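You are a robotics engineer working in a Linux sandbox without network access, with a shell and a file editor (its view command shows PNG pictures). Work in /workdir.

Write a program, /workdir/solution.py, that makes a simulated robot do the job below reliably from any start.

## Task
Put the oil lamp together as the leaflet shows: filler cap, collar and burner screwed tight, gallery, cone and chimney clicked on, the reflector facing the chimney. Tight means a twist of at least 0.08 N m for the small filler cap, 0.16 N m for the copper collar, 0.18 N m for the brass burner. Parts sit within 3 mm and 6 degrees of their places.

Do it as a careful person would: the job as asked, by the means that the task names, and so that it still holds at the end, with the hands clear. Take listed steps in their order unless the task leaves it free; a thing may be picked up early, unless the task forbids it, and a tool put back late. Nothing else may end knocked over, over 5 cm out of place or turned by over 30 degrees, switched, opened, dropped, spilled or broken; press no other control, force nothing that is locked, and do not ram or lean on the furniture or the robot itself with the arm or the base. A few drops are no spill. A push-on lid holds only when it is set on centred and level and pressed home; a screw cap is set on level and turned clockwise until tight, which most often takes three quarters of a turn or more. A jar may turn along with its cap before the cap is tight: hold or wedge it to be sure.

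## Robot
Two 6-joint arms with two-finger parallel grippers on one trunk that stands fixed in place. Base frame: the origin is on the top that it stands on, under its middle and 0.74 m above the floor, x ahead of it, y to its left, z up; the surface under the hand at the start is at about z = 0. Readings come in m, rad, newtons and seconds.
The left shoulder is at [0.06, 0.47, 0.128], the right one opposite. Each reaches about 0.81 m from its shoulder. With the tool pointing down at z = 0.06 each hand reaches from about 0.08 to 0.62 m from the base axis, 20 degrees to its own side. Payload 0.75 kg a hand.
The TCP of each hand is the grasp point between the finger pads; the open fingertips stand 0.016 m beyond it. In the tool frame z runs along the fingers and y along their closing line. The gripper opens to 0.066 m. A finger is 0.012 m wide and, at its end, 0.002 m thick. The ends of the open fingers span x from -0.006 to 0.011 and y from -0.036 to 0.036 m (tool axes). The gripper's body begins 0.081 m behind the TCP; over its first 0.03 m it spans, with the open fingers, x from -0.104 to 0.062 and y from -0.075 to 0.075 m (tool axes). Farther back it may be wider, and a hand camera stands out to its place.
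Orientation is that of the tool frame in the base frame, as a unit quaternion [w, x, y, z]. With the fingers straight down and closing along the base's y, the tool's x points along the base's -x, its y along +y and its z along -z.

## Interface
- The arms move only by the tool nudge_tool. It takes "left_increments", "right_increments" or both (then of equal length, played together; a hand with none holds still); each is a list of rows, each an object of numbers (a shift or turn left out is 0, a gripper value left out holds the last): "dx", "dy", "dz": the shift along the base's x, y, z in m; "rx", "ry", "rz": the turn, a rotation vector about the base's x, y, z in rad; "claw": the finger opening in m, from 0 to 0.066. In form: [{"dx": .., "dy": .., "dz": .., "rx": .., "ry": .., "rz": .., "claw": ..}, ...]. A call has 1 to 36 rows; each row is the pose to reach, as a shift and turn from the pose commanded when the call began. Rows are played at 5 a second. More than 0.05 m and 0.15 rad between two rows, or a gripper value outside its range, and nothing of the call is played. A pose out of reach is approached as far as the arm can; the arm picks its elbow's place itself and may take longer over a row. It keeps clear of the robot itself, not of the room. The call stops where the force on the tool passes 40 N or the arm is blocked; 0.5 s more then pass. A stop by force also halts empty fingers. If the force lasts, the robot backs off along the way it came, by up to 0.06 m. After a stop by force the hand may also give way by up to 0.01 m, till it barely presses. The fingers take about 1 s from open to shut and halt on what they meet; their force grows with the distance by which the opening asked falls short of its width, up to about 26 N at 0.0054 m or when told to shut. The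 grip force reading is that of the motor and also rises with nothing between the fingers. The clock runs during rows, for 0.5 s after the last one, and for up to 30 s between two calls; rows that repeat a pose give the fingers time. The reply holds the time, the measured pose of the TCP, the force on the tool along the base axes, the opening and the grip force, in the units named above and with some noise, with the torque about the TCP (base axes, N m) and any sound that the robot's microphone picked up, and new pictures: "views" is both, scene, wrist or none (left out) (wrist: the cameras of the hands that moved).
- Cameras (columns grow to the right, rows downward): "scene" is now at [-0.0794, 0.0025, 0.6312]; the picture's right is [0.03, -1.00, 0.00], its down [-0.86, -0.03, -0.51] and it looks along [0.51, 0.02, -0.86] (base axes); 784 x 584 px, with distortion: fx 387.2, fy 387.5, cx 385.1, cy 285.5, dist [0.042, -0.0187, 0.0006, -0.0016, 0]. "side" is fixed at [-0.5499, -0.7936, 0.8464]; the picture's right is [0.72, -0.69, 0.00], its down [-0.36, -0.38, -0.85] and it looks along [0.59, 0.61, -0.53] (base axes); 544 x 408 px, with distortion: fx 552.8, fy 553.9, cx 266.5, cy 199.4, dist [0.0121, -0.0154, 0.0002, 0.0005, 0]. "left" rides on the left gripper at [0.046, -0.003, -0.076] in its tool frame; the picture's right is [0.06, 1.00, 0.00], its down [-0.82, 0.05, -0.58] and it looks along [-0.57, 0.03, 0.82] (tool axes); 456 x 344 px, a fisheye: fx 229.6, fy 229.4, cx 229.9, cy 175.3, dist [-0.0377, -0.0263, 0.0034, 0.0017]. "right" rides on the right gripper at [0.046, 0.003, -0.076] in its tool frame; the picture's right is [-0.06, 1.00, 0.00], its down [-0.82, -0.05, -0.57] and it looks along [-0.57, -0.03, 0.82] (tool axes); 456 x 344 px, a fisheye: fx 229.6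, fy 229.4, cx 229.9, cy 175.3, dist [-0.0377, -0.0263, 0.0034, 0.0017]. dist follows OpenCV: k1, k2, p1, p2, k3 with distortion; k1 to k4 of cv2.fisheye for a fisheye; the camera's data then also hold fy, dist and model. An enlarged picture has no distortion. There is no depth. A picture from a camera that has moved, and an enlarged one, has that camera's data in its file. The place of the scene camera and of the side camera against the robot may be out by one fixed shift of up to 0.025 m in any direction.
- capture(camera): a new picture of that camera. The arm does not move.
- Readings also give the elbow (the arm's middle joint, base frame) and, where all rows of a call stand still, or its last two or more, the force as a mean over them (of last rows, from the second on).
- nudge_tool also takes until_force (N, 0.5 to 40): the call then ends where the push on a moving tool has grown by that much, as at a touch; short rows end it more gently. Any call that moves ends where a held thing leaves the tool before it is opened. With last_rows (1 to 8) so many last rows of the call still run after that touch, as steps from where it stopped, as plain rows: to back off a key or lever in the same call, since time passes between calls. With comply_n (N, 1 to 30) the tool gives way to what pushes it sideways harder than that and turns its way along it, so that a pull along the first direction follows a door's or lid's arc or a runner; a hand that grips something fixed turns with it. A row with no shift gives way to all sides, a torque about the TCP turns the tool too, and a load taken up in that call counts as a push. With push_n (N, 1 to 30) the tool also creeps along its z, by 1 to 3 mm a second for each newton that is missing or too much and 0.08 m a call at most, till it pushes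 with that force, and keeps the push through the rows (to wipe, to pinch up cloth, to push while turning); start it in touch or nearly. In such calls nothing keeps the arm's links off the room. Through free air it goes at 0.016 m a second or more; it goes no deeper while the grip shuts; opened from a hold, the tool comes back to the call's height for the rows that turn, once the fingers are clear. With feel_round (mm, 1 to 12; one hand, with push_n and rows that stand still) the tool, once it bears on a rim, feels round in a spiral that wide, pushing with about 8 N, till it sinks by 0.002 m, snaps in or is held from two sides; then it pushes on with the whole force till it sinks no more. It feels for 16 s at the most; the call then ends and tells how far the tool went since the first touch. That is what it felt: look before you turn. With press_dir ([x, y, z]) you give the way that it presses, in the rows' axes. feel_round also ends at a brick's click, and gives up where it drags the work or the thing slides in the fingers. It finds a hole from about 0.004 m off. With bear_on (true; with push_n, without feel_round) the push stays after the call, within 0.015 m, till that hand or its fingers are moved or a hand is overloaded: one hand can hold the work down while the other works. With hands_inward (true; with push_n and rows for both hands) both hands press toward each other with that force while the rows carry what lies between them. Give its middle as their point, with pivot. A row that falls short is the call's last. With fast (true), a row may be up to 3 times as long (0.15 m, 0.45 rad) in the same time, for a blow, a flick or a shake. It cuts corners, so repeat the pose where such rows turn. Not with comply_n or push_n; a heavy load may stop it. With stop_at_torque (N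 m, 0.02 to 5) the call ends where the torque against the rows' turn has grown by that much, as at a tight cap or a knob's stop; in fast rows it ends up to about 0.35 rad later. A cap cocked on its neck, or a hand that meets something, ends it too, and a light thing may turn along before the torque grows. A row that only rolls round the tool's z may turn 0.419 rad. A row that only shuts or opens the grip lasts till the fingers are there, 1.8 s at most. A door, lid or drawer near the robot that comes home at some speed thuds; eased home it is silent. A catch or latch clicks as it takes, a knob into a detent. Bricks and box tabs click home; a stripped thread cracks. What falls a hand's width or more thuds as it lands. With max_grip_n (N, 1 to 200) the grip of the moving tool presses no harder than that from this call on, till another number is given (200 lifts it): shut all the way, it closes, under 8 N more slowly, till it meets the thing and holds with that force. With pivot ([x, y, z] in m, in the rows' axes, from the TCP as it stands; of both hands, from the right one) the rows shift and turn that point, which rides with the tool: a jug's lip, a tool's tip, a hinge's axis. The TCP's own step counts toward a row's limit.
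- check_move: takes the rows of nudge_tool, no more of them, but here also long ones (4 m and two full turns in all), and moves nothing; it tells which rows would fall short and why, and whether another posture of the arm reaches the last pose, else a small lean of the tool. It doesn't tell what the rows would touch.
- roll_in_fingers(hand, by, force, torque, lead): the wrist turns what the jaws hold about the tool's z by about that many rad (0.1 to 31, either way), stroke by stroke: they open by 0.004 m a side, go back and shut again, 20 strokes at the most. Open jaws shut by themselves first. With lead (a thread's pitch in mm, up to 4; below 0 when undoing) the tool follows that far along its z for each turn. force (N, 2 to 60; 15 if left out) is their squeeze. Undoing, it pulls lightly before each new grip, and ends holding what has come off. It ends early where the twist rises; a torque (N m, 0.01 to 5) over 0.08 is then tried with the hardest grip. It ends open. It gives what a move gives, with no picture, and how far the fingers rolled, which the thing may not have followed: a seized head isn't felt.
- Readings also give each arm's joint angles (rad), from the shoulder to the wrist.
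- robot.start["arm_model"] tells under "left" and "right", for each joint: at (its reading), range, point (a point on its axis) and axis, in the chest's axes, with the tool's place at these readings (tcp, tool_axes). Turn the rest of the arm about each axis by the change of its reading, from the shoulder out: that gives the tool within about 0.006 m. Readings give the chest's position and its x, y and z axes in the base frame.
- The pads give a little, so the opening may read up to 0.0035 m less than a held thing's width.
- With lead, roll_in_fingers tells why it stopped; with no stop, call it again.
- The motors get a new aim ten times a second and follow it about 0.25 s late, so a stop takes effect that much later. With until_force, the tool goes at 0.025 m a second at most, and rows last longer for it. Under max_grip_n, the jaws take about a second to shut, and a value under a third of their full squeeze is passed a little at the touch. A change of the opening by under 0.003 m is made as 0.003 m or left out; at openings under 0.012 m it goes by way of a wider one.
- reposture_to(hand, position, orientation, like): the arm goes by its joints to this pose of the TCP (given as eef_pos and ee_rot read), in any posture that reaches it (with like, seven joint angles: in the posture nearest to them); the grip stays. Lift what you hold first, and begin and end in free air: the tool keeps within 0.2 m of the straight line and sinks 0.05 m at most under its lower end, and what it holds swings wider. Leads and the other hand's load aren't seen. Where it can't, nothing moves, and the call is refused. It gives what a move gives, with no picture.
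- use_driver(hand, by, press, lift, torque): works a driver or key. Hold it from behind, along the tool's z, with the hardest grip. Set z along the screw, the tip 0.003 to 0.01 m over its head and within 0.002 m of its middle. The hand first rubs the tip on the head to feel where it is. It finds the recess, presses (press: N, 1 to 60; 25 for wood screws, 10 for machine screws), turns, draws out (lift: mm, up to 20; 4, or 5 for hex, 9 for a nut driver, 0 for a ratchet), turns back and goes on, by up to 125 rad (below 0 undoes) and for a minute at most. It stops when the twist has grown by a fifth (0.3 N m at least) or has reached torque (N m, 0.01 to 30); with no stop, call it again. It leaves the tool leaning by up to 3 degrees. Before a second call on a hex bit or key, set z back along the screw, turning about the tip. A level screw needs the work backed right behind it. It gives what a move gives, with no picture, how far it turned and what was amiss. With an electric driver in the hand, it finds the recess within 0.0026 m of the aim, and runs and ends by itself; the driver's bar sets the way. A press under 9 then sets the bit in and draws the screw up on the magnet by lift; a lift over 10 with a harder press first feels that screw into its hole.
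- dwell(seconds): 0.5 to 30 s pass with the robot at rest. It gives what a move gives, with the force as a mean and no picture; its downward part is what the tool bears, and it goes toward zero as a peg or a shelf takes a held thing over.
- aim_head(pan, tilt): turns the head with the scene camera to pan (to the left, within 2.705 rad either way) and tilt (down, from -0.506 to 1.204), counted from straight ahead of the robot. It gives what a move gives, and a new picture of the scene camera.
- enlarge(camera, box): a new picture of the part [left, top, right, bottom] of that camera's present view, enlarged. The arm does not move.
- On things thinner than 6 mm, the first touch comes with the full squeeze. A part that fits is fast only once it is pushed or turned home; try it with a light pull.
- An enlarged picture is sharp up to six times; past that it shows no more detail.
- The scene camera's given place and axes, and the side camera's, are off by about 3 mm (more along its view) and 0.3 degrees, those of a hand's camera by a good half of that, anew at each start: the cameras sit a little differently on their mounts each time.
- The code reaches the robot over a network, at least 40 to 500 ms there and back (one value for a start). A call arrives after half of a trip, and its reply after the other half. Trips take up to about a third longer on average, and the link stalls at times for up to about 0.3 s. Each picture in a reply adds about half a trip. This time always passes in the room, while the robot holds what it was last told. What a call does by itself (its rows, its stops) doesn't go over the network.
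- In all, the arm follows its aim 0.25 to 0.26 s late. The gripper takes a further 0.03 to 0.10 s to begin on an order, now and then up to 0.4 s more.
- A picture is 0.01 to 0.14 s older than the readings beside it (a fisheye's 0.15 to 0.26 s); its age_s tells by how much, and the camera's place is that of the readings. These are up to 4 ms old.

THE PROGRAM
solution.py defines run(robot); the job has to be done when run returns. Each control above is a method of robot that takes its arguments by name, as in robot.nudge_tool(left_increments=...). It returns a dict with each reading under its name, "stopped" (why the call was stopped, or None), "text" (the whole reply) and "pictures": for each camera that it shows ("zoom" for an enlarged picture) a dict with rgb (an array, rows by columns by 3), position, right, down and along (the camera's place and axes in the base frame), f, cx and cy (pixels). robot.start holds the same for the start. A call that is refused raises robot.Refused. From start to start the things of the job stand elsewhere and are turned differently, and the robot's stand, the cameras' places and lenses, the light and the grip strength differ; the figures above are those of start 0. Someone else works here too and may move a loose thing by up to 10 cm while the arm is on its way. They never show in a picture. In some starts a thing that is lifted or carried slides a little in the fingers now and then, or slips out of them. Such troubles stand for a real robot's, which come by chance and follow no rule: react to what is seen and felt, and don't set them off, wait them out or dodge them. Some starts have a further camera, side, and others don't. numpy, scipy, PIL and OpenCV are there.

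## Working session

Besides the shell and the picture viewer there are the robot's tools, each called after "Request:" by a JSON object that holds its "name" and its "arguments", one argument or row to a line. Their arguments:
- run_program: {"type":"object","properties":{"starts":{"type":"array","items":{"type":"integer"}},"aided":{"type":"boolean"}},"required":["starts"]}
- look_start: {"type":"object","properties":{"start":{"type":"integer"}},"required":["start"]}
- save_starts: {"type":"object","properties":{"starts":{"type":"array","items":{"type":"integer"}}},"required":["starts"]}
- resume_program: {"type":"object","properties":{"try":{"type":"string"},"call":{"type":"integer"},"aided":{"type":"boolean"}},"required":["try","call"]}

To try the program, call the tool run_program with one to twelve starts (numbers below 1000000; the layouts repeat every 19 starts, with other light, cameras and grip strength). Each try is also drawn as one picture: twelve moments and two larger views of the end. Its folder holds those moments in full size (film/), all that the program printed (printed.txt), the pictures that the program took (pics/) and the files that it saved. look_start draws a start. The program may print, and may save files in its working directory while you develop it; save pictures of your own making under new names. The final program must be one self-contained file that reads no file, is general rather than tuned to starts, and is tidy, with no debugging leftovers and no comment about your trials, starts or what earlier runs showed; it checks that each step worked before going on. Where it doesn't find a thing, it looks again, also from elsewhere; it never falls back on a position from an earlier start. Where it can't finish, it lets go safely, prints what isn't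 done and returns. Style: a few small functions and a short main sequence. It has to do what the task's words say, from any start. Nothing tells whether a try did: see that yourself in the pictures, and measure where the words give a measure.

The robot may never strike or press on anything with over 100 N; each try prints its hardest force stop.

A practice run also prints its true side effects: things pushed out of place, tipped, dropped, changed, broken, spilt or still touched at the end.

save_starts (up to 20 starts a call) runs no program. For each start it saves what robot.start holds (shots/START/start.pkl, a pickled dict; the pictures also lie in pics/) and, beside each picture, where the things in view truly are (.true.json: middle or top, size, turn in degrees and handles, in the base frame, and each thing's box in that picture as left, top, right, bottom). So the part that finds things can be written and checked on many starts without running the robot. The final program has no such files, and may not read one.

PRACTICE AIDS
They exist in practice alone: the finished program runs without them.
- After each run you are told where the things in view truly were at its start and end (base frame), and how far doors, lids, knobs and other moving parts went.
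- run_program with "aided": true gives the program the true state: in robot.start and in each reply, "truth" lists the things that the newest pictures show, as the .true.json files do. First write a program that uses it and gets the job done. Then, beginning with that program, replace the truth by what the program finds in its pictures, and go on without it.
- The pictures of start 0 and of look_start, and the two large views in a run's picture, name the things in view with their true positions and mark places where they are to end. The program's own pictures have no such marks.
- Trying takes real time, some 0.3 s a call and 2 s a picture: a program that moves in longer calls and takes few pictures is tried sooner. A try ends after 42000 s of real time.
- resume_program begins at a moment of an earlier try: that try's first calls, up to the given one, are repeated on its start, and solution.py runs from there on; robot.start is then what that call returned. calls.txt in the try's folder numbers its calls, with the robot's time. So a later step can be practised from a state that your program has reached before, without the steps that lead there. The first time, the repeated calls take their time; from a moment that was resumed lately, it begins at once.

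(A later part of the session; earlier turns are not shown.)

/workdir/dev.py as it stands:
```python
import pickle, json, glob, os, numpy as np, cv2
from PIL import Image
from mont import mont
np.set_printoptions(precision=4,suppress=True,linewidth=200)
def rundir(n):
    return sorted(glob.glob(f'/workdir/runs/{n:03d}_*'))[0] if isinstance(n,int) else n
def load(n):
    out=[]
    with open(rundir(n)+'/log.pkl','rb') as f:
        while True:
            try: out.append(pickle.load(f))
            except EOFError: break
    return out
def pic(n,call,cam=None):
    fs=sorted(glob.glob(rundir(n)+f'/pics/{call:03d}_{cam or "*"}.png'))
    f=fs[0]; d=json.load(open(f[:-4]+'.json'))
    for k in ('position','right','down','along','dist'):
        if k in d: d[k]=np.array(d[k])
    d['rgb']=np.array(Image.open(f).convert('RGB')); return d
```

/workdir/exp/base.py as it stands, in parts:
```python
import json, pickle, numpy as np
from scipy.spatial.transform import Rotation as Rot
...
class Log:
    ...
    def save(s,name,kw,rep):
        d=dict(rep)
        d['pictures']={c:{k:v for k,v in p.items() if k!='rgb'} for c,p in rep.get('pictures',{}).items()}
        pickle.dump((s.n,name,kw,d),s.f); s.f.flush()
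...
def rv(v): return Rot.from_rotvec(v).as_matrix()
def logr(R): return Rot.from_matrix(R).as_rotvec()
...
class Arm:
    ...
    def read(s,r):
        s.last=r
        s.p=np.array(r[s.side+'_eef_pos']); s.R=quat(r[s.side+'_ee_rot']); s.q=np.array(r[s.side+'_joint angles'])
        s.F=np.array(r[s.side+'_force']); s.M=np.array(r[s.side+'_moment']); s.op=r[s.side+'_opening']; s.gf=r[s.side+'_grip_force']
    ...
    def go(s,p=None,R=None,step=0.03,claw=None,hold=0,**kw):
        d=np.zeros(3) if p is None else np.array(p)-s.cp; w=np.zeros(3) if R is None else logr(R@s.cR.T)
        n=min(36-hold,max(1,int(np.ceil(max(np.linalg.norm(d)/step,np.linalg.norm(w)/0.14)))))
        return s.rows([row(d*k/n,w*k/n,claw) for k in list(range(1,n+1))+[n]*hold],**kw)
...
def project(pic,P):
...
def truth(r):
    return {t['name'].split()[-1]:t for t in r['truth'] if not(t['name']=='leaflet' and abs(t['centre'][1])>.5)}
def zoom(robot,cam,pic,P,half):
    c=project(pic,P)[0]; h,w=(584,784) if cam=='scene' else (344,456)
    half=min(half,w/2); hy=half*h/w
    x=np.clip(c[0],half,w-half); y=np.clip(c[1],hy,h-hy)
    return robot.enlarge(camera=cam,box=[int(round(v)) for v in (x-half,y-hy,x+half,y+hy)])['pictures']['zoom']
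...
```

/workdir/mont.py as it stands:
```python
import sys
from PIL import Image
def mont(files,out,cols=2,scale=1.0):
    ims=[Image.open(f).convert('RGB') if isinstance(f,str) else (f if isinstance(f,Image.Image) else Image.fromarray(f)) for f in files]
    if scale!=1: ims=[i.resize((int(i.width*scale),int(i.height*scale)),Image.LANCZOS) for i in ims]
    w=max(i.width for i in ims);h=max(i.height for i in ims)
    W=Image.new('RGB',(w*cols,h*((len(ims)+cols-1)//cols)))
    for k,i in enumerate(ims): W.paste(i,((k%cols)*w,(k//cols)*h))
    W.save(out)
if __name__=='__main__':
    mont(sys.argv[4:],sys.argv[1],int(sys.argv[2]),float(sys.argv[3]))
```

View /workdir/v/a.png

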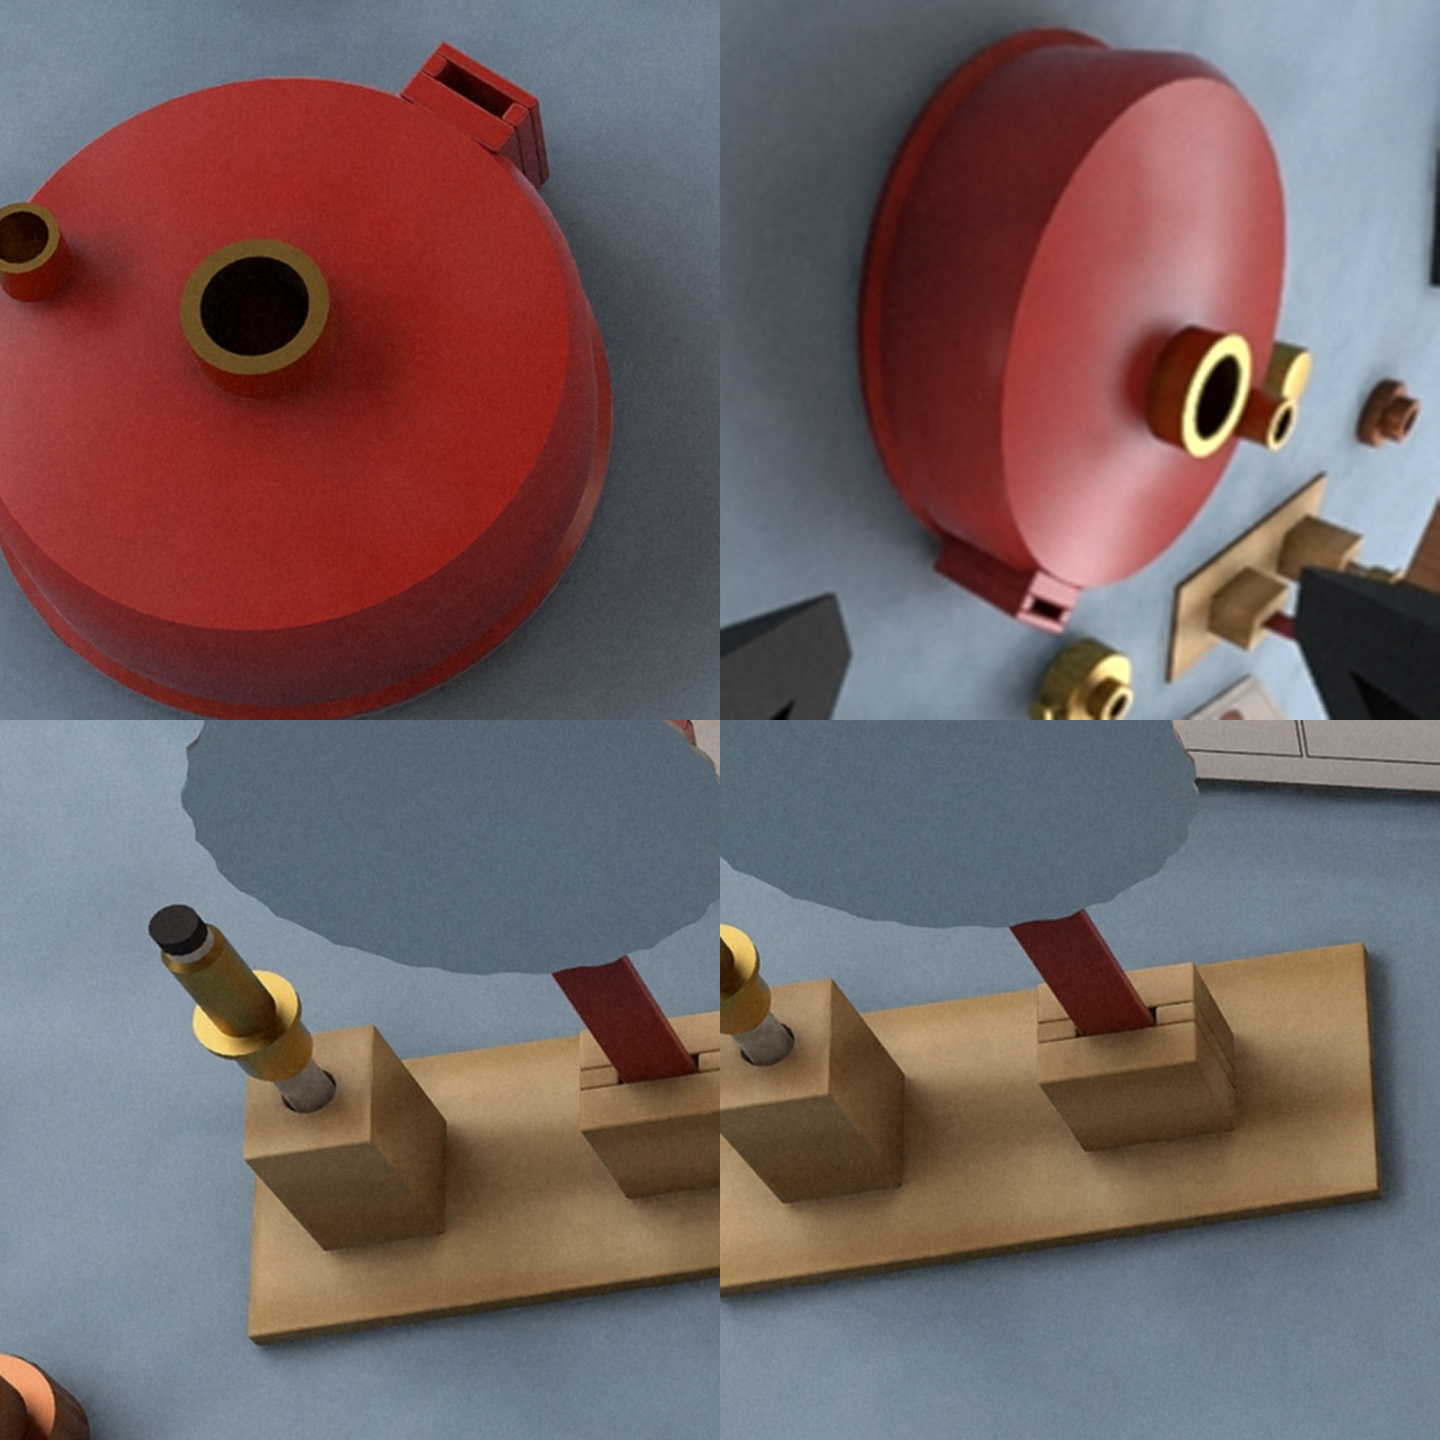

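View /workdir/runs/005_start1/film.png

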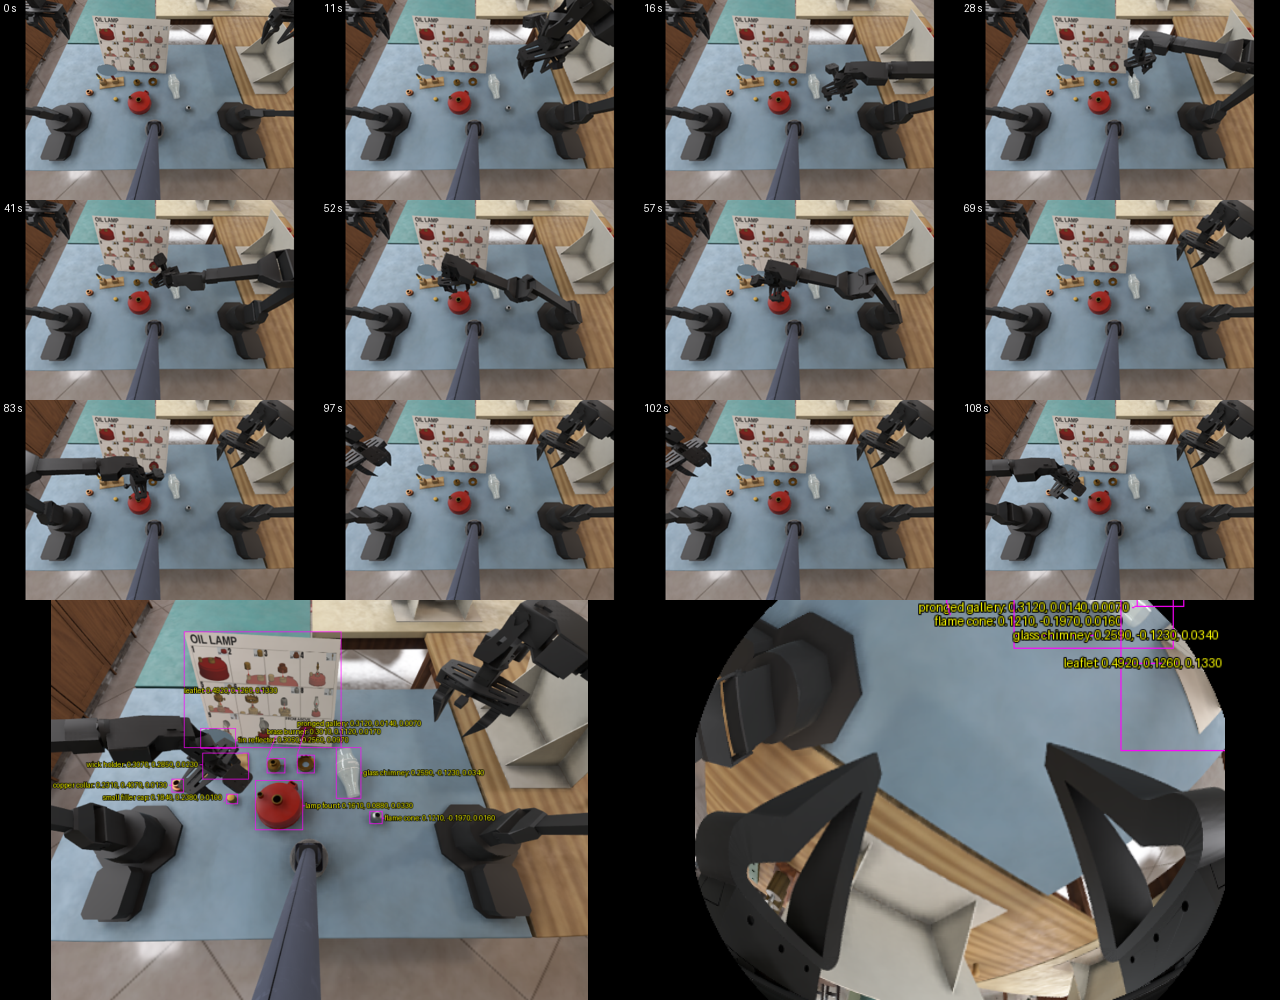

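```bash
cd /workdir; python3 - <<'E'
s=open('exp/base.py').read()
s=s.replace("import json, pickle, numpy as np","import json, pickle, cv2, numpy as np")
s=s.replace("d['pictures']={c:{k:v for k,v in p.items() if k!='rgb'} for c,p in rep.get('pictures',{}).items()}","d['pictures']={c:{k:(v if k!='rgb' else cv2.imencode('.png',v)[1]) for k,v in p.items()} for c,p in rep.get('pictures',{}).items()}")
open('exp/base.py','w').write(s)
s=open('dev.py').read()
s+='''
def dec(p):
    p=dict(p); p['rgb']=cv2.imdecode(p['rgb'],cv2.IMREAD_COLOR); return p
def P(L,call,cam=None):
    d=[r for n,_,_,r in L if n==call][0]['pictures']
    return dec(d[cam] if cam else list(d.values())[0])
'''
open('dev.py','w').write(s)
E
cat > exp/e3.py <<'E'
def run(robot):
    robot=Log(robot); T=truth(robot.start)
    A=Arm(robot,'right'); L=Arm(robot,'left')
    A.go([0.26,-0.52,0.29]); L.go([0.26,0.52,0.29])
    r=robot.capture(camera='scene'); sc=r['pictures']['scene']; T.update(truth(r))
    for n in ['fount','cap','collar','burner','gallery','cone','chimney','holder','reflector']:
        c=np.array(T[n]['centre'])
        if n=='reflector': c[2]=0.11
        if n=='holder': c[2]=0.04
        zoom(robot,'scene',sc,c,65 if n not in('holder','chimney','fount','reflector') else 0.21*sc['f'])
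E
cat exp/base.py exp/e3.py > solution.py
```

```text
(no output)
```

Request:
{"name": "run_program", "arguments": {
  "starts": [0,2,4,7,14,16],
  "aided": true
}}

```text
start 0: the program ran to its end; ended at 11 s after 12 calls; force stops 0; side effects: none; picture: runs/006_start0/film.png
truly, at the start (base frame, m): lamp fount middle [0.255, -0.079, 0.033], turned -109.0 degrees; lamp wick middle [0.178, 0.341, 0.056], turned -66.0 degrees; tin reflector middle [0.202, 0.271, 0.097], turned -66.0 degrees; small filler cap middle [0.172, 0.076, 0.01], turned -16.0 degrees; copper collar middle [0.238, 0.122, 0.013], turned -175.0 degrees; brass burner middle [0.142, 0.148, 0.017], turned 111.0 degrees; pronged gallery middle [0.073, -0.173, 0.007], turned -81.0 degrees; flame cone middle [0.352, 0.13, 0.016], turned 43.0 degrees; glass chimney middle [0.31, -0.274, 0.031], turned 11.0 degrees; leaflet middle [0.519, -0.015, 0.133], turned -85.0 degrees; wick holder middle [0.197, 0.299, 0.023], turned -66.0 degrees
truly, at the end (base frame, m): lamp fount middle [0.255, -0.079, 0.033], turned -109.0 degrees; lamp wick middle [0.178, 0.341, 0.056], turned -66.0 degrees; tin reflector middle [0.202, 0.271, 0.097], turned -66.0 degrees; small filler cap middle [0.172, 0.076, 0.01], turned -16.0 degrees; copper collar middle [0.238, 0.122, 0.013], turned -175.0 degrees; brass burner middle [0.142, 0.148, 0.017], turned 111.0 degrees; pronged gallery middle [0.073, -0.173, 0.007], turned -81.0 degrees; flame cone middle [0.352, 0.13, 0.016], turned 43.0 degrees; glass chimney middle [0.31, -0.274, 0.031], turned 11.0 degrees; wick holder middle [0.197, 0.299, 0.023], turned -66.0 degrees; leaflet middle [0.43, -0.781, 0.133], turned 0.0 degrees

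start 2: the program ran to its end; ended at 9 s after 12 calls; force stops 0; side effects: none; picture: runs/006_start2/film.png
truly, at the start (base frame, m): lamp fount middle [0.216, 0.084, 0.033], turned -7.0 degrees; lamp wick middle [0.301, 0.363, 0.056], turned -82.0 degrees; tin reflector middle [0.304, 0.289, 0.097], turned -82.0 degrees; small filler cap middle [0.347, -0.028, 0.01], turned -5.0 degrees; copper collar middle [0.122, 0.225, 0.013], turned 107.0 degrees; brass burner middle [0.242, -0.245, 0.017], turned -119.0 degrees; pronged gallery middle [0.183, -0.128, 0.007], turned 7.0 degrees; flame cone middle [0.303, -0.134, 0.016], turned 168.0 degrees; glass chimney middle [0.413, -0.336, 0.031], turned -56.0 degrees; wick holder middle [0.307, 0.317, 0.023], turned -82.0 degrees; leaflet middle [0.535, 0.038, 0.133], turned -78.0 degrees
truly, at the end (base frame, m): lamp fount middle [0.216, 0.084, 0.033], turned -7.0 degrees; lamp wick middle [0.301, 0.363, 0.056], turned -82.0 degrees; tin reflector middle [0.304, 0.289, 0.097], turned -82.0 degrees; small filler cap middle [0.347, -0.028, 0.01], turned -5.0 degrees; copper collar middle [0.122, 0.225, 0.013], turned 107.0 degrees; brass burner middle [0.242, -0.245, 0.017], turned -119.0 degrees; pronged gallery middle [0.183, -0.128, 0.007], turned 7.0 degrees; flame cone middle [0.303, -0.134, 0.016], turned 168.0 degrees; glass chimney middle [0.413, -0.336, 0.031], turned -56.0 degrees; wick holder middle [0.307, 0.317, 0.023], turned -82.0 degrees; leaflet middle [0.48, -0.781, 0.133], turned 0.0 degrees

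start 4: the program ran to its end; ended at 10 s after 12 calls; force stops 0; side effects: none; picture: runs/006_start4/film.png
truly, at the start (base frame, m): lamp fount middle [0.321, 0.023, 0.033], turned -66.0 degrees; lamp wick middle [0.267, 0.298, 0.056], turned -121.0 degrees; tin reflector middle [0.222, 0.238, 0.097], turned -121.0 degrees; small filler cap middle [0.13, 0.195, 0.01], turned 35.0 degrees; copper collar middle [0.369, 0.164, 0.013], turned 131.0 degrees; brass burner middle [0.101, -0.249, 0.017], turned 29.0 degrees; pronged gallery middle [0.212, -0.356, 0.007], turned -21.0 degrees; flame cone middle [0.176, -0.055, 0.016], turned 71.0 degrees; glass chimney middle [0.334, -0.226, 0.034], turned 167.0 degrees; wick holder middle [0.242, 0.258, 0.023], turned -121.0 degrees; leaflet middle [0.589, -0.006, 0.133], turned -86.0 degrees
truly, at the end (base frame, m): lamp fount middle [0.321, 0.023, 0.033], turned -66.0 degrees; lamp wick middle [0.267, 0.298, 0.056], turned -121.0 degrees; tin reflector middle [0.222, 0.238, 0.097], turned -121.0 degrees; small filler cap middle [0.13, 0.195, 0.01], turned 35.0 degrees; copper collar middle [0.369, 0.164, 0.013], turned 131.0 degrees; brass burner middle [0.101, -0.249, 0.017], turned 29.0 degrees; pronged gallery middle [0.212, -0.356, 0.007], turned -21.0 degrees; flame cone middle [0.176, -0.055, 0.016], turned 71.0 degrees; glass chimney middle [0.334, -0.226, 0.034], turned 167.0 degrees; wick holder middle [0.242, 0.258, 0.023], turned -121.0 degrees; leaflet middle [0.48, -0.831, 0.133], turned 0.0 degrees

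start 7: the program ran to its end; ended at 12 s after 12 calls; force stops 0; side effects: none; picture: runs/006_start7/film.png
truly, at the start (base frame, m): lamp fount middle [0.36, 0.0, 0.033], turned 23.0 degrees; lamp wick middle [0.301, 0.274, 0.056], turned -95.0 degrees; tin reflector middle [0.288, 0.201, 0.097], turned -95.0 degrees; small filler cap middle [0.221, 0.355, 0.01], turned 170.0 degrees; copper collar middle [0.462, 0.319, 0.013], turned -49.0 degrees; brass burner middle [0.249, -0.163, 0.017], turned -102.0 degrees; pronged gallery middle [0.18, -0.026, 0.007], turned 70.0 degrees; flame cone middle [0.467, -0.14, 0.016], turned 102.0 degrees; glass chimney middle [0.252, -0.273, 0.034], turned -162.0 degrees; wick holder middle [0.297, 0.228, 0.023], turned -95.0 degrees; leaflet middle [0.628, 0.079, 0.133], turned -86.0 degrees
truly, at the end (base frame, m): lamp fount middle [0.36, 0.0, 0.033], turned 23.0 degrees; lamp wick middle [0.301, 0.274, 0.056], turned -95.0 degrees; tin reflector middle [0.288, 0.201, 0.097], turned -95.0 degrees; small filler cap middle [0.221, 0.355, 0.01], turned 170.0 degrees; copper collar middle [0.462, 0.319, 0.013], turned -49.0 degrees; brass burner middle [0.249, -0.163, 0.017], turned -102.0 degrees; pronged gallery middle [0.18, -0.026, 0.007], turned 70.0 degrees; flame cone middle [0.467, -0.14, 0.016], turned 102.0 degrees; glass chimney middle [0.252, -0.273, 0.034], turned -162.0 degrees; wick holder middle [0.297, 0.228, 0.023], turned -95.0 degrees; leaflet middle [0.53, -0.731, 0.133], turned 0.0 degrees

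start 14: the program ran to its end; ended at 10 s after 12 calls; force stops 0; side effects: none; picture: runs/006_start14/film.png
truly, at the start (base frame, m): lamp fount middle [0.341, 0.011, 0.033], turned 149.0 degrees; lamp wick middle [0.4, 0.285, 0.056], turned -85.0 degrees; tin reflector middle [0.399, 0.211, 0.097], turned -85.0 degrees; small filler cap middle [0.193, 0.297, 0.01], turned -101.0 degrees; copper collar middle [0.284, 0.232, 0.013], turned -150.0 degrees; brass burner middle [0.404, -0.286, 0.017], turned 169.0 degrees; pronged gallery middle [0.189, -0.065, 0.007], turned -76.0 degrees; flame cone middle [0.439, -0.21, 0.016], turned -143.0 degrees; glass chimney middle [0.254, -0.311, 0.034], turned 92.0 degrees; wick holder middle [0.404, 0.239, 0.023], turned -85.0 degrees; leaflet middle [0.617, -0.012, 0.133], turned -90.0 degrees
truly, at the end (base frame, m): lamp fount middle [0.341, 0.011, 0.033], turned 149.0 degrees; lamp wick middle [0.4, 0.285, 0.056], turned -85.0 degrees; tin reflector middle [0.399, 0.211, 0.097], turned -85.0 degrees; small filler cap middle [0.193, 0.297, 0.01], turned -101.0 degrees; copper collar middle [0.284, 0.232, 0.013], turned -150.0 degrees; brass burner middle [0.404, -0.286, 0.017], turned 169.0 degrees; pronged gallery middle [0.189, -0.065, 0.007], turned -76.0 degrees; flame cone middle [0.439, -0.21, 0.016], turned -143.0 degrees; glass chimney middle [0.254, -0.311, 0.034], turned 92.0 degrees; wick holder middle [0.404, 0.239, 0.023], turned -85.0 degrees

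start 16: the program ran to its end; ended at 10 s after 12 calls; force stops 0; side effects: none; picture: runs/006_start16/film.png
truly, at the start (base frame, m): lamp fount middle [0.195, -0.048, 0.033], turned -44.0 degrees; lamp wick middle [0.292, 0.394, 0.056], turned -123.0 degrees; tin reflector middle [0.246, 0.335, 0.097], turned -123.0 degrees; small filler cap middle [0.005, 0.293, 0.01], turned -122.0 degrees; copper collar middle [0.242, 0.198, 0.013], turned 140.0 degrees; brass burner middle [0.366, 0.067, 0.017], turned 141.0 degrees; pronged gallery middle [0.385, -0.219, 0.007], turned 115.0 degrees; flame cone middle [0.05, 0.168, 0.016], turned 131.0 degrees; glass chimney middle [0.132, -0.272, 0.034], turned -157.0 degrees; leaflet middle [0.537, 0.055, 0.133], turned -88.0 degrees; wick holder middle [0.267, 0.355, 0.023], turned -123.0 degrees
truly, at the end (base frame, m): lamp fount middle [0.195, -0.048, 0.033], turned -44.0 degrees; lamp wick middle [0.292, 0.394, 0.056], turned -123.0 degrees; tin reflector middle [0.246, 0.335, 0.097], turned -123.0 degrees; small filler cap middle [0.005, 0.293, 0.01], turned -122.0 degrees; copper collar middle [0.242, 0.198, 0.013], turned 140.0 degrees; brass burner middle [0.366, 0.067, 0.017], turned 141.0 degrees; pronged gallery middle [0.385, -0.219, 0.007], turned 115.0 degrees; flame cone middle [0.05, 0.168, 0.016], turned 131.0 degrees; glass chimney middle [0.132, -0.272, 0.034], turned -157.0 degrees; wick holder middle [0.267, 0.355, 0.023], turned -123.0 degrees; leaflet middle [0.43, -0.731, 0.133], turned 0.0 degrees
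```

```bash
cd /workdir; ls runs
```

```text
002_start1
003_start1
004_start1
005_start1
006_start0
006_start14
006_start16
006_start2
006_start4
006_start7
```

```bash
cd /workdir; cat > cal.py <<'E'
"""dimension calibration tools (development only)"""
from dev import *
from scipy.spatial.transform import Rotation as Rot
from scipy.optimize import least_squares
from exp.base import project, rv, logr, truth, quat
def lathe_edges(prof,sharp,eye,at=(0,0),n=72,nside=None):
    """all candidate points: returns P,T,ok  (fixed topology)"""
    prof=np.array(prof,float); at=np.array([at[0],at[1],0.]); e=eye-at
    d=np.diff(prof,axis=0); ln=np.linalg.norm(d,axis=1); nrm=np.stack([d[:,1],-d[:,0]],1)/ln[:,None]
    th=np.linspace(0,2*np.pi,n,endpoint=False); c,s=np.cos(th),np.sin(th); z0=np.zeros(n)
    Ps,Ts,ok=[],[],[]
    for i in range(1,len(prof)-1):
        r,z=prof[i]
        f=[nn[0]*(e[0]*c+e[1]*s-r)+nn[1]*(e[2]-z) for nn in nrm[i-1:i+1]]
        Ps.append(np.stack([r*c,r*s,z0+z],1)); Ts.append(np.stack([-s,c,z0],1))
        ok.append(((f[0]>0)|(f[1]>0)) if i in sharp else (f[0]*f[1]<0))
    rho,phi=np.hypot(e[0],e[1]),np.arctan2(e[1],e[0])
    for i in range(len(d)):
        k=nside[i] if nside is not None else 4
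        u=(np.arange(k)+.5)/k; rz=prof[i]+u[:,None]*d[i]
        cs=(prof[i,0]-nrm[i,1]*(e[2]-prof[i,1])/(nrm[i,0]+1e-9))/rho
        for sg in (1,-1):
            a=phi+sg*np.arccos(np.clip(cs,-1,1))
            Ps.append(np.stack([rz[:,0]*np.cos(a),rz[:,0]*np.sin(a),rz[:,1]],1))
            Ts.append(np.tile([d[i,0]*np.cos(a),d[i,0]*np.sin(a),d[i,1]]/ln[i],(k,1))); ok.append(np.full(k,abs(cs)<1 and d[i,1]>0))
    return np.concatenate(Ps)+at,np.concatenate(Ts),np.concatenate(ok)
def lathe_inside(prof,at,Q):
    S=4000; pr=np.array(prof); lo=pr[:,1].min()-.001
    img=np.zeros((int((pr[:,1].max()-lo)*S)+4,int(pr[:,0].max()*S)+4),np.uint8)
    cv2.fillPoly(img,[np.round(np.stack([pr[:,0],pr[:,1]-lo],1)*S).astype(np.int32)],1)
    img=cv2.erode(img,np.ones((3,3),np.uint8))
    r=np.round(np.hypot(Q[...,0]-at[0],Q[...,1]-at[1])*S).astype(int); z=np.round((Q[...,2]-lo)*S).astype(int)
    return img[np.clip(z,0,img.shape[0]-1),np.clip(r,0,img.shape[1]-1)]>0
def box_edges(lo,hi,which='all',k=6):
    Ps,Ts=[],[]; lo,hi=np.array(lo),np.array(hi); u=(np.arange(k)+.5)/k
    for a in range(3):
        b,c=(a+1)%3,(a+2)%3
        for vb in (0,1):
            for vc in (0,1):
                p=np.zeros((k,3)); p[:,a]=lo[a]+u*(hi[a]-lo[a]); p[:,b]=(lo,hi)[vb][b]; p[:,c]=(lo,hi)[vc][c]
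                if which=='top' and not np.allclose(p[:,2],hi[2]): continue
                Ps.append(p); Ts.append(np.tile(np.eye(3)[a],(k,1)))
    P_=np.concatenate(Ps); return P_,np.concatenate(Ts),np.ones(len(P_),bool)
def model_edges(parts,eye,vis=True):
    out=[]
    for p in parts:
        if p[0]=='lathe': out.append(lathe_edges(p[1],p[2],eye,p[3]))
        elif p[0]=='ghost': out.append(lathe_edges(p[1],p[2],eye,p[3]))
        elif p[0]=='box': out.append(box_edges(p[1],p[2]))
        elif p[0]=='rect': out.append(box_edges(p[1],p[2],'top'))
        elif p[0]=='pts': out.append((p[1],p[2],np.ones(len(p[1]),bool)))
    Pp,T,ok=[np.concatenate(x) for x in zip(*out)]
    if vis:
        u=eye-Pp; u/=np.linalg.norm(u,axis=1)[:,None]
        Q=Pp[:,None]+u[:,None]*np.geomspace(.0006,.12,60)[None,:,None]
        for p in parts:
            if p[0]=='lathe': ok&=~lathe_inside(p[1],p[3],Q).any(1)
            elif p[0]=='box': ok&=~((Q>np.array(p[1])+2e-4)&(Q<np.array(p[2])-2e-4)).all(2).any(1)
    return Pp,T,ok
def find_edges(img,uv,nr,reach):
    s=np.arange(-reach-2,reach+3); tan=np.stack([-nr[:,1],nr[:,0]],1)
    xy=(uv[:,None,None]+s[None,None,:,None]*nr[:,None,None]+np.array([-1.5,0,1.5])[None,:,None,None]*tan[:,None,None]).astype(np.float32)
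    N=len(uv); pr=cv2.remap(img,xy.reshape(N*3,-1,2),None,cv2.INTER_LINEAR,borderMode=cv2.BORDER_REPLICATE).reshape(N,3,-1,3).mean(1)
    g=np.linalg.norm(pr[:,2:]-pr[:,:-2],axis=2); lum=(pr[:,2:]+pr[:,:-2]).mean(2)/2+30
    a,b,c=g[:,:-2],g[:,1:-1],g[:,2:]; st=b/lum[:,1:-1]
    sc=np.where((b>=a)&(b>c),np.sqrt(st),0)*np.exp(-.5*(s[2:-2]/(reach*.6))**2)
    j=sc.argmax(1); i=np.arange(N); a,b,c=a[i,j],b[i,j],c[i,j]
    return s[2:-2][j]+np.clip(.5*(a-c)/(a-2*b+c-1e-9),-.5,.5),np.where(sc[i,j]>0,st[i,j],0)
class Obs:
    def __init__(s,pic,p,R,sig):
        s.pic=pic; s.p=np.array(p,float); s.R=R; s.p0=s.p.copy(); s.R0=R.copy(); s.sig=np.array(sig)
        s.img=cv2.GaussianBlur(pic['rgb'].astype(np.float32),(0,0),0.8); s.mask=None
    def geom(s,parts,x=np.zeros(6),vis=True):
        R=rv(x[3:])@s.R; p=s.p+x[:3]
        Pp,T,ok=model_edges(parts,R.T@(s.pic['position']-p),vis); W=Pp@R.T+p
        uv=project(s.pic,W)
        if not vis: return uv
        t=project(s.pic,W+T@R.T*1e-4)-uv; t/=np.linalg.norm(t,axis=1)[:,None]+1e-12
        h,w=s.img.shape[:2]; ok&=(uv[:,0]>3)&(uv[:,0]<w-4)&(uv[:,1]>3)&(uv[:,1]<h-4)
        return uv,np.stack([-t[:,1],t[:,0]],1),ok
    def coarse(s,parts,reach):
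        uv,nr,ok=s.geom(parts); uv,nr=uv[ok],nr[ok]
        im=cv2.GaussianBlur(s.img,(0,0),1.); gx,gy=cv2.Sobel(im,-1,1,0)/8,cv2.Sobel(im,-1,0,1)/8; lum=im.mean(2)+30
        maps=[cv2.GaussianBlur(np.pad(np.tanh((np.linalg.norm(gx*np.cos(a)+gy*np.sin(a),axis=2)-.7*np.linalg.norm(-gx*np.sin(a)+gy*np.cos(a),axis=2)).clip(0)/lum/.05).astype(np.float32),reach),(0,0),1.5) for a in np.arange(12)*np.pi/12]
        b=np.round(np.arctan2(nr[:,1],nr[:,0])/np.pi*12).astype(int)%12
        sc=sum(maps[k][y:y+2*reach+1,x:x+2*reach+1] for k,(x,y) in zip(b,np.round(uv).astype(int)))
        dy,dx=np.array(np.unravel_index(sc.argmax(),sc.shape))-reach
        z=(s.p-s.pic['position'])@s.pic['along']
        s.p=s.p+(dx*s.pic['right']+dy*s.pic['down'])*z/s.pic['f']
    def draw(s,parts,k=1,crop=True):
        uv,nr,ok=s.geom(parts); im=cv2.resize(s.pic['rgb'],None,fx=k,fy=k,interpolation=cv2.INTER_CUBIC)
        q=(uv[ok]+.5)*k-.5
        for x,y in q: cv2.circle(im,(int(round(x*8)),int(round(y*8))),6,(0,255,0),-1,cv2.LINE_AA,3)
        if crop:
            lo=np.maximum(q.min(0).astype(int)-15,0); hi=q.max(0).astype(int)+15; im=im[lo[1]:hi[1],lo[0]:hi[0]]
        return im
def bundle(obs,make,D,free,reaches,dsig=.002):
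    D=dict(D); D0=dict(D); nf=len(free)
    for reach in reaches:
        parts=make(D); H=np.zeros((nf+6*len(obs),)*2); g=np.zeros(len(H)); stats=[]
        for k,o in enumerate(obs):
            uv,nr,ok=o.geom(parts); off,st=find_edges(o.img,uv[ok],nr[ok],reach)
            J=np.zeros((ok.sum(),len(H)))
            for a in range(6):
                x=np.zeros(6); x[a]=1e-5; J[:,nf+6*k+a]=((o.geom(parts,x,False)-uv)[ok]*nr[ok]).sum(1)/1e-5
            for a,n in enumerate(free):
                D2=dict(D); D2[n]+=1e-5; J[:,a]=((o.geom(make(D2),vis=False)-uv)[ok]*nr[ok]).sum(1)/1e-5
            sg=max(.4,reach/4); w=np.clip((st-.04)/.15,0,1)/(1+(off/sg)**2)/sg**2
            H+=J.T@(J*w[:,None]); g+=J.T@(w*off); stats.append(np.mean((abs(off)<1)&(st>.06)))
            sl=slice(nf+6*k,nf+6*k+6); H[sl,sl]+=np.diag(1/o.sig**2); g[sl]-=np.r_[o.p-o.p0,logr(o.R@o.R0.T)]/o.sig**2
        for a,n in enumerate(free): H[a,a]+=1/dsig**2; g[a]-=(D[n]-D0[n])/dsig**2
        x=np.linalg.solve(H,g)
        for a,n in enumerate(free): D[n]+=x[a]
        for k,o in enumerate(obs): o.p=o.p+x[nf+6*k:][:3]; o.R=rv(x[nf+6*k+3:][:3])@o.R
    sd=np.sqrt(np.diag(np.linalg.inv(H)))
    print(' '.join(f'{n}={D[n]*1000:.2f}({sd[a]*1000:.2f})' for a,n in enumerate(free))); print('inl',np.round(stats,2))
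    return D
SC={s:load(f'/workdir/runs/006_start{s}') for s in (0,2,4,7,14,16)}
IDX={n:4+i for i,n in enumerate(['fount','cap','collar','burner','gallery','cone','chimney','holder','reflector'])}
def scene_obs(name,off=(0,0,0),use=None,zc=None):
    out=[]
    for s,L in SC.items():
        T=truth(L[0][3]); T.update(truth(L[3][3])); t=T[name]; R=rv([0,0,np.radians(t['yaw'])])
        p=np.array(t['centre']); p[2]=0
        out.append(Obs(P(L,IDX[use or name]),p+R@np.array(off),R,[.02,.02,.02,.005,.005,.02]))
    return out
E
cat > c1.py <<'E'
from cal import *
D=dict(R0=.069,h0=.004,R1=.066,h1=.040,R2=.060,h2=.047,h3=.053,rn=.015,ri=.011,H=.066,fx=-.012,fy=-.046,fr=.008,fi=.0057,fH=.066,bx=.062,bX=.078,by=.016,bz=.046,sx=.070,sX=.075,sy=.0105)
def make(d):
    g=type('G',(),d)
    return [('lathe',[(0,0),(g.R0,0),(g.R0,g.h0),(g.R1,g.h0),(g.R1,g.h1),(g.R2,g.h2),(g.rn,g.h3),(g.rn,g.H),(g.ri,g.H),(g.ri,.02),(0,.02)],{2,5,7,8},(0,0)),
     ('lathe',[(0,.048),(g.fr,.048),(g.fr,g.fH),(g.fi,g.fH),(g.fi,.049),(0,.049)],{2,3},(g.fx,g.fy)),
     ('box',(-g.by,g.bx,.004),(g.by,g.bX,g.bz)),('rect',(-g.sy,g.sx,0),(g.sy,g.sX,g.bz))]
if __name__=='__main__':
    obs=scene_obs('fount')
    print([truth(L[0][3])['fount']['yaw'] for L in SC.values()])
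    for o in obs: o.coarse(make(D)[:1],80)
    mont([o.draw(make(D)) for o in obs],'v/a.png',3)
E
python3 c1.py
```

```text
[-109.0, -7.0, -66.0, 23.0, 149.0, -44.0]
```

View /workdir/v/a.png

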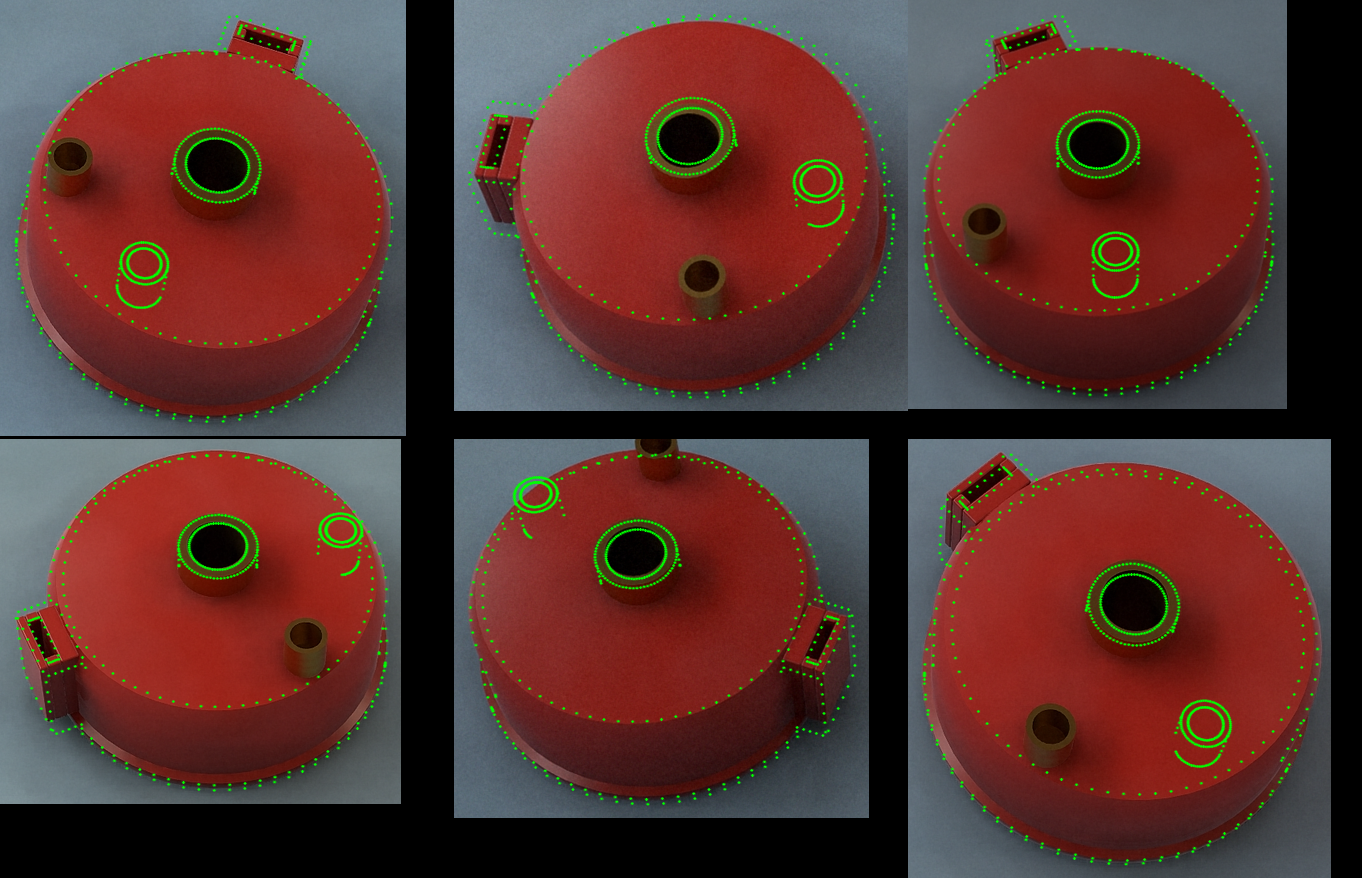

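```bash
cd /workdir; cat >> c1.py <<'E'
E
python3 - <<'E'
import re
s=open('/workdir/c1.py').read()
s=s[:s.index("if __name__")].replace("fx=-.012,fy=-.046","fx=-.046,fy=-.012").replace("by=.016","by=.0135")
s+='''if __name__=='__main__':
    obs=scene_obs('fount',(0,-.0045,0))
    for o in obs: o.coarse(make(D),80)
    D=bundle(obs,make,D,['fx','fy'],[14,10,8,6])
    free=[k for k in D if k not in('R0','h3','bx')]
    D=bundle(obs,make,D,free,[8,6,4,4,3,3])
    ho=[]
    for k in (36,57,70,75):
        o=Obs(pic(5,k),np.array([.161,.088,0])+rv([0,0,np.radians(-124)])@[0,-.0045,0],rv([0,0,np.radians(-124)]),[.03]*3+[.1]*3); o.coarse(make(D),70); ho.append(o)
    ho[0]=Obs(pic(5,41),ho[0].p0,ho[0].R0,ho[0].sig); ho[0].coarse(make(D),70)
    bundle(ho,make,D,[],[14,10,8,6,4,4])
    D=bundle(obs+ho,make,D,free,[4,4,3,3,3])
    for o in obs+ho: print((o.p-o.p0)*1000,np.degrees(logr(o.R@o.R0.T)).round(2))
    mont([o.draw(make(D),1.3) for o in obs[:3]]+[o.draw(make(D),2.3) for o in ho[1:]],'v/a.png',3)
'''
open('/workdir/c1.py','w').write(s)
E
time python3 c1.py
```

```text
fx=-48.69(0.06) fy=-13.29(0.08)
inl [0.51 0.5  0.51 0.52 0.69 0.52]
h0=2.30(0.11) R1=66.24(0.04) h1=37.11(0.17) R2=62.12(0.03) h2=45.09(0.09) rn=14.94(0.02) ri=10.91(0.01) H=64.08(0.10) fx=-49.70(0.04) fy=-13.83(0.04) fr=7.54(0.02) fi=6.09(0.03) fH=62.88(0.11) bX=77.93(0.05) by=12.81(0.04) bz=43.67(0.11) sx=69.56(0.06) sX=74.90(0.06) sy=8.79(0.04)
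inl [0.76 0.69 0.71 0.71 0.8  0.68]Traceback (most recent call last):
  File "/workdir/c1.py", line 16, in <module>
    o=Obs(pic(5,k),np.array([.161,.088,0])+rv([0,0,np.radians(-124)])@[0,-.0045,0],rv([0,0,np.radians(-124)]),[.03]*3+[.1]*3); o.coarse(make(D),70); ho.append(o)
                                                                                                                               ~~~~~~~~^^^^^^^^^^^^
  File "/workdir/cal.py", line 87, in coarse
    dy,dx=np.array(np.unravel_index(sc.argmax(),sc.shape))-reach
                                    ^^^^^^^^^
AttributeError: 'int' object has no attribute 'argmax'

real	0m5.140s
user	0m6.622s
sys	0m0.419s
```

View /workdir/v/a.png

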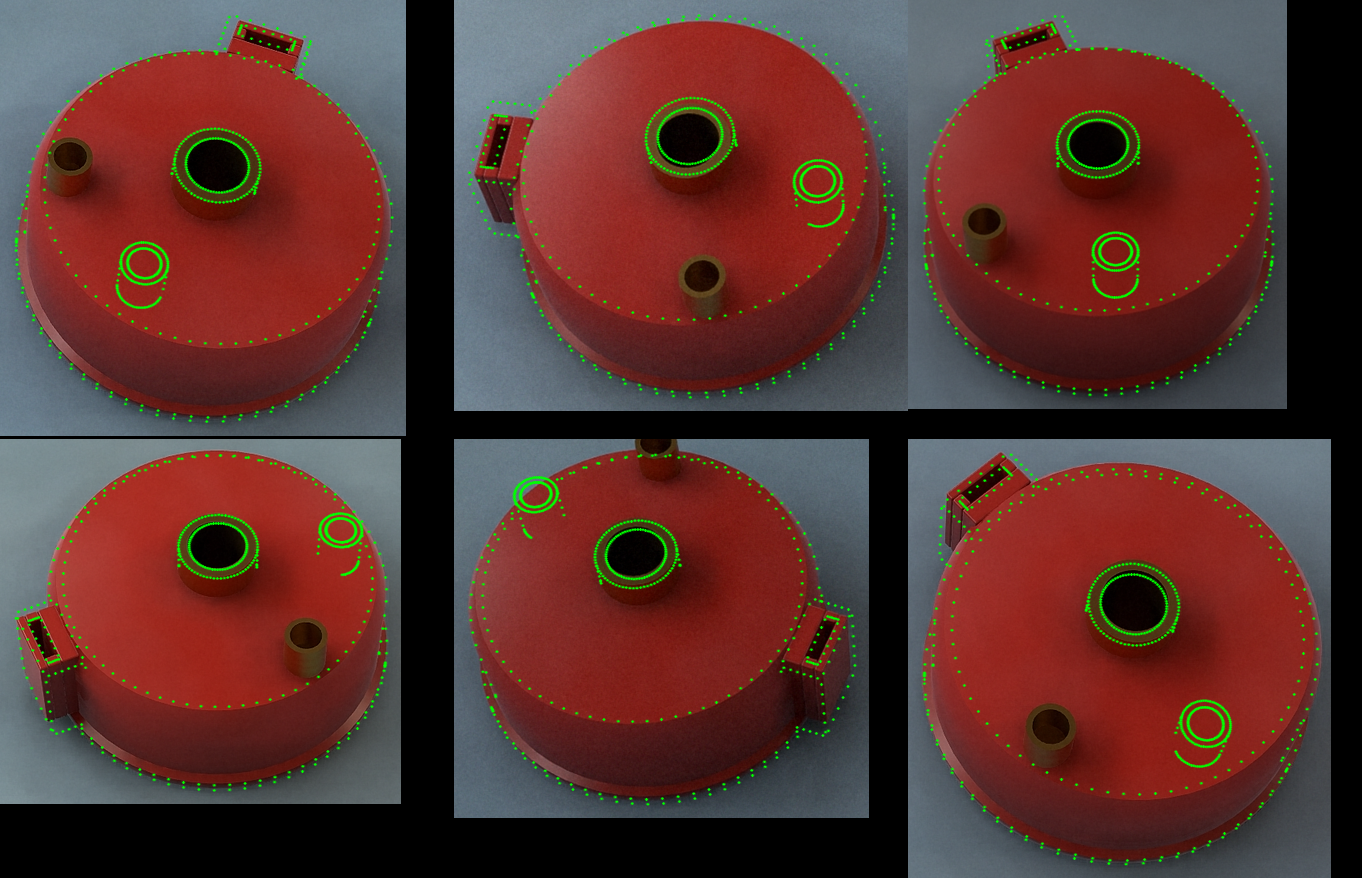

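```bash
cd /workdir; sed -i 's/for k in (36,57,70,75)/for k in (41,57,70,75)/; /ho\[0\]=Obs/d; s/free=\[k for k in D if k not in(.R0.,.h3.,.bx.)\]/free=[k for k in D if k not in("R0","h3","bx","H")]/; s/h0=.004,R1=.066,h1=.040,R2=.060,h2=.047/h0=.004,R1=.066,h1=.039,R2=.062,h2=.047/' c1.py; python3 c1.py
```

```text
fx=-49.34(0.06) fy=-13.26(0.07)
inl [0.59 0.51 0.62 0.63 0.81 0.58]
h0=3.07(0.11) R1=66.58(0.04) h1=38.75(0.16) R2=62.42(0.03) h2=46.90(0.05) rn=15.01(0.02) ri=10.97(0.02) fx=-50.39(0.03) fy=-14.13(0.03) fr=8.01(0.01) fi=5.88(0.01) fH=64.07(0.05) bX=78.25(0.06) by=12.89(0.04) bz=45.63(0.07) sx=69.87(0.06) sX=75.24(0.06) sy=8.83(0.04)
inl [0.88 0.91 0.9  0.91 0.9  0.89]

inl [0.86 0.81 0.4  0.58]
h0=2.80(0.11) R1=66.65(0.04) h1=38.34(0.16) R2=62.52(0.03) h2=46.94(0.04) rn=15.05(0.01) ri=10.96(0.01) fx=-50.43(0.03) fy=-14.14(0.03) fr=8.02(0.01) fi=5.86(0.01) fH=63.97(0.04) bX=78.34(0.05) by=12.88(0.03) bz=45.67(0.07) sx=69.98(0.06) sX=75.33(0.06) sy=8.81(0.04)
inl [0.89 0.9  0.9  0.91 0.9  0.88 0.92 0.82 0.93 0.93]
[ 9.3608  0.0081 -8.3267] [-0.03  0.28 -0.46]
[26.1281  0.6521 -9.3523] [ 0.02  0.04 -0.16]
[18.0493 -2.5962 -3.5742] [-0.03  0.11  0.3 ]
[-8.9097 -6.9332 -8.3693] [-0.25  0.16 -0.25]
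[-14.0149  -5.2589  -9.1158] [ 0.23  0.08 -0.49]
[-10.1679   6.1618   1.6088] [-0.04 -0.11  0.03]
[-5.3508 17.0433  0.8584] [ 2.67 -0.09 -1.01]
[5.2155 6.7484 8.1661] [ 1.17 -0.21 -1.32]
[-15.5011 -10.0379  -1.8264] [-2.01  2.92  6.24]
[-16.8772  -4.8056  -2.5   ] [-1.85  3.06  6.45]
```

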